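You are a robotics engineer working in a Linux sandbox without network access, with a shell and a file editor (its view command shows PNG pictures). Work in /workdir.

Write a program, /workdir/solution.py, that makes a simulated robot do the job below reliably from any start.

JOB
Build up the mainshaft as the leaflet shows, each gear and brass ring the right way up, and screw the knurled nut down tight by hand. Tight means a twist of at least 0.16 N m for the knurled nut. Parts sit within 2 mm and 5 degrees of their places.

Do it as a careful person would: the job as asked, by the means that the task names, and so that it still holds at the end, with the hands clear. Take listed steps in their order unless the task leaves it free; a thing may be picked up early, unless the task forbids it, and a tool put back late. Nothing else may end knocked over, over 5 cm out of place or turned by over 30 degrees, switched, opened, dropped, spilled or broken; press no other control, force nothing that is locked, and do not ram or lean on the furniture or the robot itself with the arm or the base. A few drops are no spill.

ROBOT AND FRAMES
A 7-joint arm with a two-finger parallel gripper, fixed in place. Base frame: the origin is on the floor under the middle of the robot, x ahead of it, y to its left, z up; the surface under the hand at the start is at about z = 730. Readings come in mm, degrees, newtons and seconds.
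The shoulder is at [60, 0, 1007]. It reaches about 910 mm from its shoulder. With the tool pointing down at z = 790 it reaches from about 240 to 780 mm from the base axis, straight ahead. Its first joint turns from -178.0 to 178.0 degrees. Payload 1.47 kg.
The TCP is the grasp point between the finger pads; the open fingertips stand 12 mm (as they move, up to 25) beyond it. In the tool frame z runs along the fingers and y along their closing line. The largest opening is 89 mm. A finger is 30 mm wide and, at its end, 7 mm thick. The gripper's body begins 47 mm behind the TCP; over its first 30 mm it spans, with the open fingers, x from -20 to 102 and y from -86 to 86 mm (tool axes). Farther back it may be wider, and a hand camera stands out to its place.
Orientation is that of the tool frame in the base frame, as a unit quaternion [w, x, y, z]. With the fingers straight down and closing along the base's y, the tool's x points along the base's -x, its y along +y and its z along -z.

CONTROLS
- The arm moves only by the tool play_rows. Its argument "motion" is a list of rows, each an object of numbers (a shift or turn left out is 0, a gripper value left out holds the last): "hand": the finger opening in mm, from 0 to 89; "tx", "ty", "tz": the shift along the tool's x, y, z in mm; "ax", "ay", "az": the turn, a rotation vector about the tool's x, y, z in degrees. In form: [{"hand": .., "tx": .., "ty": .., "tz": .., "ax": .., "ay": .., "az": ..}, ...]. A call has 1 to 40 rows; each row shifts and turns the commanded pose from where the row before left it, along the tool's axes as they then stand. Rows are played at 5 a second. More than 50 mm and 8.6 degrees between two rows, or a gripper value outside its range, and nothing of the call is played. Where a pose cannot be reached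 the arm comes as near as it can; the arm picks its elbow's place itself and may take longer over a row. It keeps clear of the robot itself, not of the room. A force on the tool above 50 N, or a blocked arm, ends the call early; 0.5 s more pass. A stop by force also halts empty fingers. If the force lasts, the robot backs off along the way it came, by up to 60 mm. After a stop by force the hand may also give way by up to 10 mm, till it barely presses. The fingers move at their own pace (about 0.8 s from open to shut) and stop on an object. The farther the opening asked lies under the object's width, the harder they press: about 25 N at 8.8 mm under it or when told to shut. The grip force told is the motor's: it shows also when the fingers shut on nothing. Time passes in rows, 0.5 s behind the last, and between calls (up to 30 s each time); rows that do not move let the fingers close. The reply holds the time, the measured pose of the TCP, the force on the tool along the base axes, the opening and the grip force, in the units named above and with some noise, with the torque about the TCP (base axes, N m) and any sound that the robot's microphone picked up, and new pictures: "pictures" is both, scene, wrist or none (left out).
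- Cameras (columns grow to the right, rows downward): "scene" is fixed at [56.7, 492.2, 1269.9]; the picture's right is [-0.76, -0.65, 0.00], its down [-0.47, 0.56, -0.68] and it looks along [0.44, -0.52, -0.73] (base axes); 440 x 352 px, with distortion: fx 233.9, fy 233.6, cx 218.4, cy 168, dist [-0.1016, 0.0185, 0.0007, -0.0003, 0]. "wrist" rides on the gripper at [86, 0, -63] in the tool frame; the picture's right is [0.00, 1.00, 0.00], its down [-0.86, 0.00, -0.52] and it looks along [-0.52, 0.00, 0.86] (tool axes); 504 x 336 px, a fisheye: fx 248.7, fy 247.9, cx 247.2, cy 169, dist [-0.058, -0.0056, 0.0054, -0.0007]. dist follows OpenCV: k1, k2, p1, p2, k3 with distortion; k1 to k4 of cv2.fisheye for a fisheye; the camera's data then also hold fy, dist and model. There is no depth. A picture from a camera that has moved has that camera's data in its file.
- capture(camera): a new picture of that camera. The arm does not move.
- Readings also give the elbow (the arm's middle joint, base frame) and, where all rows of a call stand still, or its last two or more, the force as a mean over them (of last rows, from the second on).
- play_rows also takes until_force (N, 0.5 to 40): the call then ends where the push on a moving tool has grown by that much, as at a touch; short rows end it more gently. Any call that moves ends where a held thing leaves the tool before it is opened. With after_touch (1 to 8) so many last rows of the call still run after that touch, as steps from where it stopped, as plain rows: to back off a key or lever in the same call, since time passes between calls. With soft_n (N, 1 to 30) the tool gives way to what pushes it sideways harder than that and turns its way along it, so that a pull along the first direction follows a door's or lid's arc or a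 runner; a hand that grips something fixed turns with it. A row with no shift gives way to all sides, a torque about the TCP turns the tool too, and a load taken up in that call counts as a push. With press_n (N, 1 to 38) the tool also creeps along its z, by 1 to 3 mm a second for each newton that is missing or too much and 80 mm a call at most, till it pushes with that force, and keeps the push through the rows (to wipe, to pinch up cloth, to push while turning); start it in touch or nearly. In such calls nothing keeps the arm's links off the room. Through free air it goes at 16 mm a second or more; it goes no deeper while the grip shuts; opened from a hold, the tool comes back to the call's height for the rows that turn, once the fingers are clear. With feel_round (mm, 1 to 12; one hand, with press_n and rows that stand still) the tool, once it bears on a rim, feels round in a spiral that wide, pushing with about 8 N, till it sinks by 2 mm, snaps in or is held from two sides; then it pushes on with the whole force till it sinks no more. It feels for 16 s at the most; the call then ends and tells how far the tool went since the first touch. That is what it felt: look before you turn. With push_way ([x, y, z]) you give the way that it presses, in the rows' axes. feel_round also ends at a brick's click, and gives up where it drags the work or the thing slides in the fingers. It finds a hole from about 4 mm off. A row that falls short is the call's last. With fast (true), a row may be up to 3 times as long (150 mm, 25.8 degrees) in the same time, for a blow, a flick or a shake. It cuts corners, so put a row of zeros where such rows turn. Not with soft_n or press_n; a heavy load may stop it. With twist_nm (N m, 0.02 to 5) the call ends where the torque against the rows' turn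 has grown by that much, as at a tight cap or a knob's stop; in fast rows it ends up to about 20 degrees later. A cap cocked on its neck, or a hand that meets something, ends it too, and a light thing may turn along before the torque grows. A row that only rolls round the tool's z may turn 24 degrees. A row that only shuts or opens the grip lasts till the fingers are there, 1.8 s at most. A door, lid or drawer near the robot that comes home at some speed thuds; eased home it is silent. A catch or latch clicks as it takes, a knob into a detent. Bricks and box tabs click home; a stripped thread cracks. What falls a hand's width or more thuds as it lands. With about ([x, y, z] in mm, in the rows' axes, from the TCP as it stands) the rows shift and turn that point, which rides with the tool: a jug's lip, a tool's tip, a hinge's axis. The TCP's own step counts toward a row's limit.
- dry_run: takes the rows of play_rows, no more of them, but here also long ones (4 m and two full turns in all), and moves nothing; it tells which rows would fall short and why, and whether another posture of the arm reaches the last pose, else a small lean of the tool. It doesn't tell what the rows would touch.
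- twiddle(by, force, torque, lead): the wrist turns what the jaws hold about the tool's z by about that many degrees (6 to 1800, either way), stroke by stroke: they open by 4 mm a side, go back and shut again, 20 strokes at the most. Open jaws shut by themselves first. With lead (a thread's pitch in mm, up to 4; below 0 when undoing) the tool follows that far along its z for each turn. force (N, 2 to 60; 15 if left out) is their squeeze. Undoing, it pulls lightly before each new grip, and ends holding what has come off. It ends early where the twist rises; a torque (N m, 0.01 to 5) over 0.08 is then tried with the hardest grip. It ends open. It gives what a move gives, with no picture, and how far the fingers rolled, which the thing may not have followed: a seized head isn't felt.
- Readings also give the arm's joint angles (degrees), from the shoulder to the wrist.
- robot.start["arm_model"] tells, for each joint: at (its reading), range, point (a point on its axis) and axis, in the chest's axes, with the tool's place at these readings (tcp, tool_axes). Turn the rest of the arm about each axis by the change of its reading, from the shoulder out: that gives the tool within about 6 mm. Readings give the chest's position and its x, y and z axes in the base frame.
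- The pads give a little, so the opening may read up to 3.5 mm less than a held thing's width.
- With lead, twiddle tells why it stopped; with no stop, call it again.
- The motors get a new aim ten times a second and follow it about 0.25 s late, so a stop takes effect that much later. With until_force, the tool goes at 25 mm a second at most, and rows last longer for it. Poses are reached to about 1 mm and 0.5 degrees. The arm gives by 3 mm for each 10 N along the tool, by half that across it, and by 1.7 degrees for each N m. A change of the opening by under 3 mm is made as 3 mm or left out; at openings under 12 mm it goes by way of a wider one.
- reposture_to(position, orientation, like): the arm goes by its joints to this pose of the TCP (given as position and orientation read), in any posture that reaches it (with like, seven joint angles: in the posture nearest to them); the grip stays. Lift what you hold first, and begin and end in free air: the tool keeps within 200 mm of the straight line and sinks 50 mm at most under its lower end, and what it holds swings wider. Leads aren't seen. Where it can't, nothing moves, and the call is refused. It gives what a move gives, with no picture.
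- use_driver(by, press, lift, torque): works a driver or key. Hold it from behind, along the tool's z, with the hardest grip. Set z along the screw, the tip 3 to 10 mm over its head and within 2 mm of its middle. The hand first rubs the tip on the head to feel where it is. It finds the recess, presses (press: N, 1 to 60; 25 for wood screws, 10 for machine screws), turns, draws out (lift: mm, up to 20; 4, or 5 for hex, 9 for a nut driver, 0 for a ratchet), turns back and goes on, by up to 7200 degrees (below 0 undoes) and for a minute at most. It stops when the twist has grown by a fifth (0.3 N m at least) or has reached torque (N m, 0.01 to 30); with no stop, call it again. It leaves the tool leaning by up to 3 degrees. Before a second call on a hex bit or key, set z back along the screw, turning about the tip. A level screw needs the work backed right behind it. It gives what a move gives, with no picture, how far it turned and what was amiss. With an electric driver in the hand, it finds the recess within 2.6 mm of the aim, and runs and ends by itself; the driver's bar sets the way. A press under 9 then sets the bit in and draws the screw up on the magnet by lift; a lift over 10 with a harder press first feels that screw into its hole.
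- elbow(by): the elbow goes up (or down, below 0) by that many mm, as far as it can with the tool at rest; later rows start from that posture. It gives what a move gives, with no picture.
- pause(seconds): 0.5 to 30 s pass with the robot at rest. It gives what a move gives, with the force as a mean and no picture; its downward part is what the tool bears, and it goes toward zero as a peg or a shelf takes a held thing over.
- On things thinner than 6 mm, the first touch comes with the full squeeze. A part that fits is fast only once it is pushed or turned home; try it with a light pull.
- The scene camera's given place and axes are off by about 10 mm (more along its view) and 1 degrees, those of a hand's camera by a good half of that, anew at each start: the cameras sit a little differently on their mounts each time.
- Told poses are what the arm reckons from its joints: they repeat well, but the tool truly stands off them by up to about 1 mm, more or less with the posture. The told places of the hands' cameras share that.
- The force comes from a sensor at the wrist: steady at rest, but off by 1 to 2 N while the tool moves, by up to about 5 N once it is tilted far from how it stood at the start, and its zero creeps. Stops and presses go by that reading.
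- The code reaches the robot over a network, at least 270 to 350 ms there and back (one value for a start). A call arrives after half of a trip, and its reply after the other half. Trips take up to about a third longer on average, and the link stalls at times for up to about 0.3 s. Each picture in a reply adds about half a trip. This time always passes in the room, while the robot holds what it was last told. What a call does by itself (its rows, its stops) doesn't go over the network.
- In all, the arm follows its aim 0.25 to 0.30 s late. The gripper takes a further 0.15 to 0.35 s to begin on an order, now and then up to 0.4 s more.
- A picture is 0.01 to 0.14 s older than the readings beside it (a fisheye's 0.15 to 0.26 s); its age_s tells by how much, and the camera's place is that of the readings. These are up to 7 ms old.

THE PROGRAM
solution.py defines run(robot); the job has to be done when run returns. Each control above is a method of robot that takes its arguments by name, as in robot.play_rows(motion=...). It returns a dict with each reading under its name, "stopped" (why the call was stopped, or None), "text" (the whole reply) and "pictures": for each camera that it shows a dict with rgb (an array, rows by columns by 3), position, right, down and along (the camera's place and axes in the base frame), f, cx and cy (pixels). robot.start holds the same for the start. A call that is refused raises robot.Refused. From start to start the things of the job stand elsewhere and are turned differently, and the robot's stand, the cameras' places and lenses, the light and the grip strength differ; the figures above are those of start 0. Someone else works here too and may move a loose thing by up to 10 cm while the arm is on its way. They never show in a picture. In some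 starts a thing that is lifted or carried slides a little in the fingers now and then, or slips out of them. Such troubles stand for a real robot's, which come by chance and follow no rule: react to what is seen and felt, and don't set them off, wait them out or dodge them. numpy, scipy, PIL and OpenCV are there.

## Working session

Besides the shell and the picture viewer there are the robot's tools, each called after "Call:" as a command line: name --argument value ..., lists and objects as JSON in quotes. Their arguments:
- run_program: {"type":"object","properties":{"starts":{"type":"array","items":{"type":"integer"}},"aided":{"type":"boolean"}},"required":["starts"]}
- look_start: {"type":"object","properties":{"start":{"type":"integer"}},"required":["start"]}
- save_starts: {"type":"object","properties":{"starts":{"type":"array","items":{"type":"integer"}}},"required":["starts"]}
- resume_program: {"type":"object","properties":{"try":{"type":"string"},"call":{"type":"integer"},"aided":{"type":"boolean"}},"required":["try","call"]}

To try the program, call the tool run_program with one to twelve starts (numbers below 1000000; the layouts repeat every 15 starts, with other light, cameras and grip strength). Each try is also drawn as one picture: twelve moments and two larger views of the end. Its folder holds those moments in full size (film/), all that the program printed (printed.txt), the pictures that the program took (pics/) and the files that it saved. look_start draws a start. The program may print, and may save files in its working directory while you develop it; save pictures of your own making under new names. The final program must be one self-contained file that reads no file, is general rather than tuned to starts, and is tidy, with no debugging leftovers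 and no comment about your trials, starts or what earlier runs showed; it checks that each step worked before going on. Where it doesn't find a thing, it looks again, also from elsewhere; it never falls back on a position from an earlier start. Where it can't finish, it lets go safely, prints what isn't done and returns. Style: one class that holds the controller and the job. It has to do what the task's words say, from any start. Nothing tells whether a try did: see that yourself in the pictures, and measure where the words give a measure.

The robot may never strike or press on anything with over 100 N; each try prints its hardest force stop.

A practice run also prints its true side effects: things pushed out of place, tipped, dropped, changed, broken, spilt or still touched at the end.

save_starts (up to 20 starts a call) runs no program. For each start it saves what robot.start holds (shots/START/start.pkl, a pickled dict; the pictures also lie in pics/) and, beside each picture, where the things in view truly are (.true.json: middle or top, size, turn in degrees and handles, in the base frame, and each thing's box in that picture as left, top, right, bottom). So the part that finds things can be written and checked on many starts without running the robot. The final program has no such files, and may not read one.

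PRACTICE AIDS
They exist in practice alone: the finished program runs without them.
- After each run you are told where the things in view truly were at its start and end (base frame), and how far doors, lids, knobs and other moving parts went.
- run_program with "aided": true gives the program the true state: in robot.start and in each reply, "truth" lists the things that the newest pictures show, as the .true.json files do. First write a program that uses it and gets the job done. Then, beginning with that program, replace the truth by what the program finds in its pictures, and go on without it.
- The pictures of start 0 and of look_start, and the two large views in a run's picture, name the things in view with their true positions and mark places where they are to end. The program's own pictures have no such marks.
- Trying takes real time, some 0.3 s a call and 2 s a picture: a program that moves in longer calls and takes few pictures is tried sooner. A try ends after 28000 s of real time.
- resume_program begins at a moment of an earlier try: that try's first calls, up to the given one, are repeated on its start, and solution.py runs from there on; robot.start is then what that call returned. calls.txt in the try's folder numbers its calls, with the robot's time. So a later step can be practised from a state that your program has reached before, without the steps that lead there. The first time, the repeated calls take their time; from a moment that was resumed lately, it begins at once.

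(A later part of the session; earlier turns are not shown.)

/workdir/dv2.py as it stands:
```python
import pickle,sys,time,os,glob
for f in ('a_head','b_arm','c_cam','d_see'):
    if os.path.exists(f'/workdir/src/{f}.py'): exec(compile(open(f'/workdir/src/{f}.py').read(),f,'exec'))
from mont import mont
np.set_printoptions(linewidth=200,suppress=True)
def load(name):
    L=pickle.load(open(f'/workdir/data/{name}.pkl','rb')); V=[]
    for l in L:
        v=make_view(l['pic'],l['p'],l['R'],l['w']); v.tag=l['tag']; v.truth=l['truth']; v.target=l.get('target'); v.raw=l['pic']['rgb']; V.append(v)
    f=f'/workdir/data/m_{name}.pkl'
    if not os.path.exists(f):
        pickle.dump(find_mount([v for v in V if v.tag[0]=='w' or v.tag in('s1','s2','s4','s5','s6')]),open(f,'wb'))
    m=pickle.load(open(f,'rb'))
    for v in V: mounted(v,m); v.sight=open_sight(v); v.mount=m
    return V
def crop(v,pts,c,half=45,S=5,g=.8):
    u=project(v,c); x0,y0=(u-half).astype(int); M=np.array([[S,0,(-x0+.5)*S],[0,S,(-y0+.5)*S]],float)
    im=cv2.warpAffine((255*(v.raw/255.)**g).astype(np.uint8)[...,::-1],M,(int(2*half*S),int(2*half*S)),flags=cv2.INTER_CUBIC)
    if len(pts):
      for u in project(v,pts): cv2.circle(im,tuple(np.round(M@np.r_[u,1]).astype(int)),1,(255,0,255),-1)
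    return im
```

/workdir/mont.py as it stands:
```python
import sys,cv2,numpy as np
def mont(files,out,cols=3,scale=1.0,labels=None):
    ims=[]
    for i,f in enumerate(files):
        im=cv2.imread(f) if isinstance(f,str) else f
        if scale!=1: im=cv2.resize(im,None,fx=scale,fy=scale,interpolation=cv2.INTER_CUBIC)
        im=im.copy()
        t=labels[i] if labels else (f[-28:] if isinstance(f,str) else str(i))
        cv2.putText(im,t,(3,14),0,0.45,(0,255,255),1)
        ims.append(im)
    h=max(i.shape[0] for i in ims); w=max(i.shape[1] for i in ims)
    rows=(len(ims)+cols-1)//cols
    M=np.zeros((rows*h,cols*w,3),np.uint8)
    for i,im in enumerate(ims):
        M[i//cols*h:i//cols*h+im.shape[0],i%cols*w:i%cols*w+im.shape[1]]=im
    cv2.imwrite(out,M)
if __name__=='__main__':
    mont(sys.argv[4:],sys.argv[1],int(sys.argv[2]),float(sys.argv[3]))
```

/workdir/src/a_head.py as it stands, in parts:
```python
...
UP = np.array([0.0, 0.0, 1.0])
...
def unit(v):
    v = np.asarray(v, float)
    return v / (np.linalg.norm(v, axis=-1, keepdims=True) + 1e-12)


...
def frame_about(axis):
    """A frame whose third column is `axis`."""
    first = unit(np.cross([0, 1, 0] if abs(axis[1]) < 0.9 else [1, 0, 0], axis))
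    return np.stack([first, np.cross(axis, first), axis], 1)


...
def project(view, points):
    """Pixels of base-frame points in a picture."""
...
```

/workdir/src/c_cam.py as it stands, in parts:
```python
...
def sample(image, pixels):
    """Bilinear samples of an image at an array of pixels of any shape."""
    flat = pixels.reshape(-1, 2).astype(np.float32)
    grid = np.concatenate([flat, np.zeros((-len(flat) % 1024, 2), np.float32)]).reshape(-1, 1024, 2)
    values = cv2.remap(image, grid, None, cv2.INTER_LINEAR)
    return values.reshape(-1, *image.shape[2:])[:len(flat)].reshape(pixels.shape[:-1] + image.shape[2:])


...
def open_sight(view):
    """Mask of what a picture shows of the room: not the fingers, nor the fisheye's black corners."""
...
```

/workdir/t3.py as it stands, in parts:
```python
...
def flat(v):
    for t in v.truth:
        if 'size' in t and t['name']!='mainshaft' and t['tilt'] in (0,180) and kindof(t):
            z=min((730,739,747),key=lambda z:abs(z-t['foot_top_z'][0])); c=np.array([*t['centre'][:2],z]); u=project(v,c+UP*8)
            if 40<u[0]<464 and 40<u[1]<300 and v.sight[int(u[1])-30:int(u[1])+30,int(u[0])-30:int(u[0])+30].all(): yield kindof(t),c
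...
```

```bash
cd /workdir && cat > src/d_see.py <<'E'


# ---------------------------------------------------------------- colours

# Ranges of log(red/green), log(green/blue) and log(brightness), each counted from the bench's green.
COLOURS = {
    "bench": ((-0.035, 0.035), (-0.04, 0.04), (-0.55, 0.6)),
    "wood": ((0.26, 0.35), (0.14, 0.27), (-0.45, 0.6)),
    "copper": ((0.43, 1.3), (0.17, 0.9), (-2.0, 0.3)),
    "brass": ((0.25, 0.52), (0.42, 1.8), (-1.4, 0.9)),
    "bright": ((0.09, 0.16), (-0.14, -0.03), (-0.3, 1.2)),
    "steel": ((0.07, 0.22), (-0.15, 0.03), (-1.8, 0.3)),
    "dark": ((-0.06, 0.22), (-0.25, 0.02), (-3.0, -0.6)),
    "yellow": ((0.23, 0.34), (0.45, 1.8), (-0.4, 0.9)),
    "red": ((0.42, 1.5), (-0.16, 0.05), (-1.0, 0.6)),
    "orange": ((0.5, 1.3), (0.15, 1.0), (-0.3, 0.9)),
    "blue": ((-0.8, -0.08), (-0.8, -0.2), (-1.2, 0.6)),
}
LAYERS = ["cosine", "sine", "sight", "ground", *COLOURS]


def log_colour(rgb):
    logs = np.log(rgb + 6)
    return np.stack([logs[..., 0] - logs[..., 1], logs[..., 1] - logs[..., 2], logs.mean(-1)], -1)


def bench_colour(view):
    """The bench's green as this camera shows it: the commonest greenish colour in the picture."""
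    colours = log_colour(view.rgb[open_sight(view)])
    colours = colours[colours[:, 2] > 3.6]
    counts = np.histogram2d(*colours[:, :2].T, bins=60, range=((-0.4, 0.2), (-0.2, 0.4)))[0]
    a, b = np.mgrid[-0.395:0.2:0.01, -0.195:0.4:0.01]
    counts = ndimage.gaussian_filter(counts, 1.5) * np.exp(-((a + 0.12) / 0.09) ** 2 - ((b - 0.12) / 0.12) ** 2)
    peak = a.flat[counts.argmax()], b.flat[counts.argmax()]
    return np.median(colours[np.linalg.norm(colours[:, :2] - peak, axis=1) < 0.04], 0)


def paint(view, green, hidden=False):
    """Gives a view its layers: edges, and how much each pixel looks like each colour rather than bare ground."""
    colours, like = (log_colour(view.rgb) - green).astype(np.float32), {}
    for name, ranges in COLOURS.items():
        low, high = np.array(ranges, np.float32).T
        like[name] = 1 / (1 + (((colours - np.clip(colours, low, high)) / [0.04, 0.05, 0.15]) ** 2).sum(2))
    share = np.clip(colours[..., 0], 0, 0.3)
    border = ((colours[..., 0] - share) / 0.05) ** 2 + ((colours[..., 1] - 0.65 * share) / 0.06) ** 2
    border += (np.minimum(colours[..., 2] + 0.5, 0) / 0.2) ** 2
    ground = np.maximum.reduce([like["bench"], like["wood"], 1 / (1 + border)])
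    glare = np.clip((view.rgb.max(2) - 235) / 15, 0, 1) * (1 - ground)
    layers = [view.edges[..., 0], view.edges[..., 1], np.ones_like(ground), ground, like["bench"], like["wood"]]
    layers += [np.maximum(like[name], 0.6 * glare) - 0.7 * ground for name in LAYERS[6:]]
    view.layers = (np.array(layers) * (open_sight(view) & ~np.asarray(hidden)) * 10000).astype(np.int16)
    return view


def read_layers(view, points, layers):
    """Values of a view's layers at base-frame points; `layers` holds a layer's number for each point."""
    rows, columns = view.layers.shape[1:]
    pixels = np.clip(project(view, points), 0, [columns - 1, rows - 1])
    pixels[..., 1] += rows * np.asarray(layers)
    return sample(view.layers.reshape(-1, columns), pixels) / 10000


def plan_view(views, centre, reach, height, layer, step=2.0):
    """A map of one layer on a level, each cell taken mostly from the pictures that look straight down on it."""
    offsets = np.mgrid[-reach:reach:step, -reach:reach:step].transpose(1, 2, 0)
    cells = np.dstack([offsets + centre[:2], np.full(offsets.shape[:2], float(height))])
    total, weights = 0, 1e-9
    for view in views:
        sight = read_layers(view, cells, LAYERS.index("sight"))
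        weight = (sight > 0.99) * np.maximum(unit(view.eye - cells)[..., 2], 0) ** 12
        total, weights = total + weight * read_layers(view, cells, LAYERS.index(layer)), weights + weight
    return cells, total / weights, weights


# ---------------------------------------------------------------- the parts' shapes

def make_kind(name, width, section, sided=False):
    """A turned part. `section` goes round its cross-section: radius, height, how crisp that
    edge shows, and the colour of the face that follows."""
    corners = np.array([corner[:2] for corner in section], float)
    height = round(corners[:, 1].max() * 2) / 2
    corners[:, 1] -= height / 2
    raster = np.zeros((4 * int(height) + 64, 160), np.uint8)
    cv2.fillPoly(raster, [np.round(corners * 4 + [0, len(raster) / 2]).astype(np.int32)], 1)
    edges = [(r, z, corner[2] * math.sqrt(r)) for (r, z), corner in zip(corners, section) if corner[2]]
    faces = []
    for a, b, corner in zip(corners, np.roll(corners, -1, 0), section):
        count = min(int(np.linalg.norm(b - a) / 5) + 1, 4)
        for r, z in a + (b - a) * (np.arange(count)[:, None] + 0.5) / count if corner[3] else ():
            boost = 3 if sided and name != "ring" and corner[3] != "steel" else 1
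            faces.append((r, z, *(boost * r / count * (b - a)[::-1] * [1, -1]), LAYERS.index(corner[3])))
    bore = corners[:, 0].min()
    air = [(width / 2 + 3.5, -height / 2), (width / 2 + 3.5, height / 2)] + [(bore - 5, 0)] * int(bore > 15)
    wall = corners[corners[:, 0] == corners[:, 0].max()]
    return Record(name=name, width=width, height=height, bore=bore, sided=sided, wall=wall,
                  edges=np.array(edges), faces=np.array(faces), air=np.array(air),
                  core=cv2.erode(raster, np.ones((3, 3))), hull=cv2.dilate(raster, np.ones((13, 13))))


def gear(name, width, mark):
    """A gear, cone up, with a coloured ring on either side."""
    return make_kind(name, width, [
        (11.6, 0, 1, "steel"), (13.6, 0, 0.7, mark), (18.3, 0, 1, "steel"), (width / 2 - 1, 0, 0.2, "steel"),
        (width / 2 - 1, 11, 0.2, "steel"), (20, 11, 0, None), (19.7, 13.7, 0.8, mark), (16.5, 13.6, 0.7, "steel"),
        (15.4, 18.8, 0.5, "steel"), (11.5, 18.8, 1, None)], sided=True)


def washer(name, width, bore, height, colour, side, rim=0.7):
    outer = width / 2 - (0.2 if rim > 0.6 else 0.8)
    return make_kind(name, width, [(bore, 0.1, 1, colour), (outer, 0.1, rim, side),
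                                   (outer, height - 0.1, rim, colour), (bore, height - 0.1, 1, None)])


KINDS = {kind.name: kind for kind in (
    washer("sleeve", 23, 8.7, 19, "copper", "copper"),
    washer("hub", 39, 8.7, 10, "bright", None, rim=0.6),
    washer("spacer", 32, 9.0, 8, "dark", "dark"),
    washer("nut", 30, 5.8, 11, "brass", "brass", rim=0.6),
    gear("white gear", 58, "bright"), gear("yellow gear", 54, "yellow"),
    gear("red gear", 49, "red"), gear("blue gear", 44, "blue"),
    make_kind("ring", 44, [(16.1, 0.3, 1, "brass"), (21.5, 0.3, 0.6, "brass"), (21.5, 2.4, 0.5, "brass"),
                           (19.3, 2.5, 0, "brass"), (19.0, 5.3, 0.6, "brass"), (16.0, 5.3, 1, "brass")], sided=True),
    make_kind("collar", 52, [(19.9, 0.2, 1, "dark"), (25.6, 0.2, 1, "dark"), (25.6, 15.8, 1, "dark"),
                             (19.9, 15.8, 1, "dark")]),
    make_kind("bearing", 40, [(9, 0, 0.8, None), (11.8, 0, 1, "orange"), (17.2, 0, 1, None), (19.8, 0, 0.3, None),
                              (19.8, 12, 0.5, "bright"), (17.2, 12, 1, "orange"), (11.8, 12, 1, "bright"),
                              (9, 12, 0.8, None)]),
)}


def crosses(raster, points, eye, both_ways=False):
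    """Whether the lines of sight from points in a part's frame run through the part."""
    steps = np.arange(-50 if both_ways else 0.9, 50, 1.2)
    line = points[:, None] + unit(eye - points)[:, None] * steps[:, None]
    rows = np.clip(line[..., 2] * 4 + len(raster) / 2 + 0.5, 0, len(raster) - 1).astype(int)
    return raster[rows, np.minimum(np.hypot(line[..., 0], line[..., 1]) * 4 + 0.5, 159).astype(int)].any(1)


def circles(table, count):
    """Points round the circles in a table's rows (radius, height, ...), their outward directions and their rows."""
    angles = (np.arange(count) + 0.37 * np.arange(len(table))[:, None]).ravel() * 2 * math.pi / count
    outward, rows = np.c_[np.cos(angles), np.sin(angles), 0 * angles], np.repeat(table, count, 0)
    return outward * rows[:, :1] + UP * rows[:, 1:2], outward, rows


def probes(kind, centre, axis, view, count):
    """What a view should show of a part in this pose: points (from its centre), their layers and weights."""
    frame = frame_about(axis)
    eye = (view.eye - centre) @ frame
    points, outward, rows = circles(kind.edges, count)
    seen = ~crosses(kind.core, points, eye)
    points, along, weight = points[seen], np.cross(UP, outward[seen]), rows[seen, 2]
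    span = np.ptp(kind.wall[:, 1]) * np.hypot(*unit(eye)[:2])
    if span > 6:
        facing, off = math.atan2(eye[1], eye[0]), math.acos(min(kind.wall[0, 0] / np.hypot(*eye[:2]), 1))
        flanks = np.array([(r * math.cos(facing + s * off), r * math.sin(facing + s * off), z)
                           for s in (-1, 1) for r, z in np.linspace(kind.wall[0], kind.wall[-1], 8)[1:-1]])
        points, along = np.r_[points, flanks], np.r_[along, np.tile(UP, (12, 1))]
        weight = np.r_[weight, np.full(12, span * count / 170)]
    x, y = unit(project(view, centre + (points + 0.3 * along) @ frame.T) - project(view, centre + points @ frame.T)).T
    weight = weight / weight.sum()
    spots, outward, rows = circles(kind.faces, count // 2)
    area = ((outward * rows[:, 2:3] + UP * rows[:, 3:4]) * unit(eye - spots)).sum(1)
    seen = (area > 0) & ~crosses(kind.core, spots, eye)
    air = circles(kind.air, count // 2)[0]
    air = air[~crosses(kind.hull, air, eye, both_ways=True)]
    return Record(points=np.r_[points, points, spots[seen], air] @ frame.T,
                  layers=np.r_[[0] * len(points), [1] * len(points), rows[seen, 4], [3] * len(air)],
                  weights=np.r_[weight * (y * y - x * x), weight * -2 * x * y, 0.5 * area[seen] / area[seen].sum(),
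                                np.full(len(air), 0.25 / max(len(air), 1))])


def agreement(kind, centre, axis, views, shifts, tilts=None, count=32):
    """How well the views show a part that is shifted and tilted (rotation vectors) from a pose; about 1 at best."""
    total, sight = np.zeros(len(shifts)), 0
    for view in views:
        probe = probes(kind, centre, axis, view, count)
        points = probe.points if tilts is None else probe.points @ Rotation.from_rotvec(-tilts).as_matrix()
        sharpness = 1 / np.linalg.norm(view.eye - centre)
        shown = read_layers(view, centre + probe.points, 2) @ np.abs(probe.weights) / np.abs(probe.weights).sum()
        total += sharpness * read_layers(view, centre + shifts[:, None] + points, probe.layers) @ probe.weights
        sight += sharpness * max(shown, 0.6)
    return total / sight


def refine(kind, centre, axis, views, spread, rounds=7, count=32):
    """The pose near a given one that the views show best. `spread`: sideways (mm), upward (mm), tilt (degrees)."""
    chance = np.random.default_rng(0)
    scatter = np.diag(np.array([spread[0], spread[0], spread[1], *np.radians([spread[2]] * 2)]) ** 2)
    for _ in range(rounds):
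        trials = chance.multivariate_normal(np.zeros(5), scatter, 40, check_valid="ignore")
        trials = np.r_[trials, -trials]
        tilts = trials[:, 3:] @ frame_about(axis)[:, :2].T
        best = np.argsort(-agreement(kind, centre, axis, views, trials[:, :3], tilts, count))[:12]
        centre = centre + trials[best, :3].mean(0)
        axis = Rotation.from_rotvec(tilts[best].mean(0)).apply(axis)
        scatter = 0.7 * trials[best].T @ trials[best] / len(best) + 0.3 * scatter
    score = agreement(kind, centre, axis, views, np.zeros((1, 3)), count=count)[0]
    return Record(kind=kind, centre=centre, axis=axis, score=score)
E
cat > t6.py <<'E'
from dv2 import *
ims=[]
for i in (0,5,9,12):
    V=[v for v in load(f'sv{i}') if v.tag[0] in 'so']; g=bench_colour(V[0]); print(i,g.round(2),[bench_colour(v)[2].round(2) for v in V])
    t=time.time(); [paint(v,g) for v in V]; t1=time.time()
    sh=np.array(V[0].truth[0]['centre'])
    c,G,w=plan_view(V[1:],sh,500,748,'ground'); _,W,_=plan_view(V[1:],sh,500,739,'wood'); _,B,_=plan_view(V[1:],sh,500,742,'blue'); print(t1-t,time.time()-t1)
    ims+=[cv2.cvtColor((np.clip(a,0,1)*255).astype(np.uint8),cv2.COLOR_GRAY2BGR) for a in (G,W,B)]
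mont(ims,'v/a.png',3,0.8)
E
python3 t6.py
```

```text
0 [-0.17  0.05  4.95] [np.float32(4.95), np.float32(5.08), np.float32(5.08), np.float32(4.95), np.float32(4.81), np.float32(4.77), np.float32(4.88), np.float32(4.89), np.float32(4.93)]
0.778710126876831 0.8407120704650879
5 [-0.11  0.12  4.77] [np.float32(4.77), np.float32(4.83), np.float32(4.86), np.float32(4.77), np.float32(4.72), np.float32(4.56), np.float32(4.66), np.float32(4.81), np.float32(4.73)]
0.8838756084442139 0.7589428424835205
9 [-0.12  0.11  4.67] [np.float32(4.67), np.float32(4.84), np.float32(4.85), np.float32(4.81), np.float32(4.8), np.float32(4.79), np.float32(4.75), np.float32(4.83), np.float32(4.81)]
0.7925939559936523 0.8295962810516357
12 [-0.12  0.17  4.62] [np.float32(4.62), np.float32(4.73), np.float32(4.71), np.float32(4.6), np.float32(4.57), np.float32(4.47), np.float32(4.6), np.float32(4.61), np.float32(4.57)]
0.8576045036315918 0.7217464447021484
```

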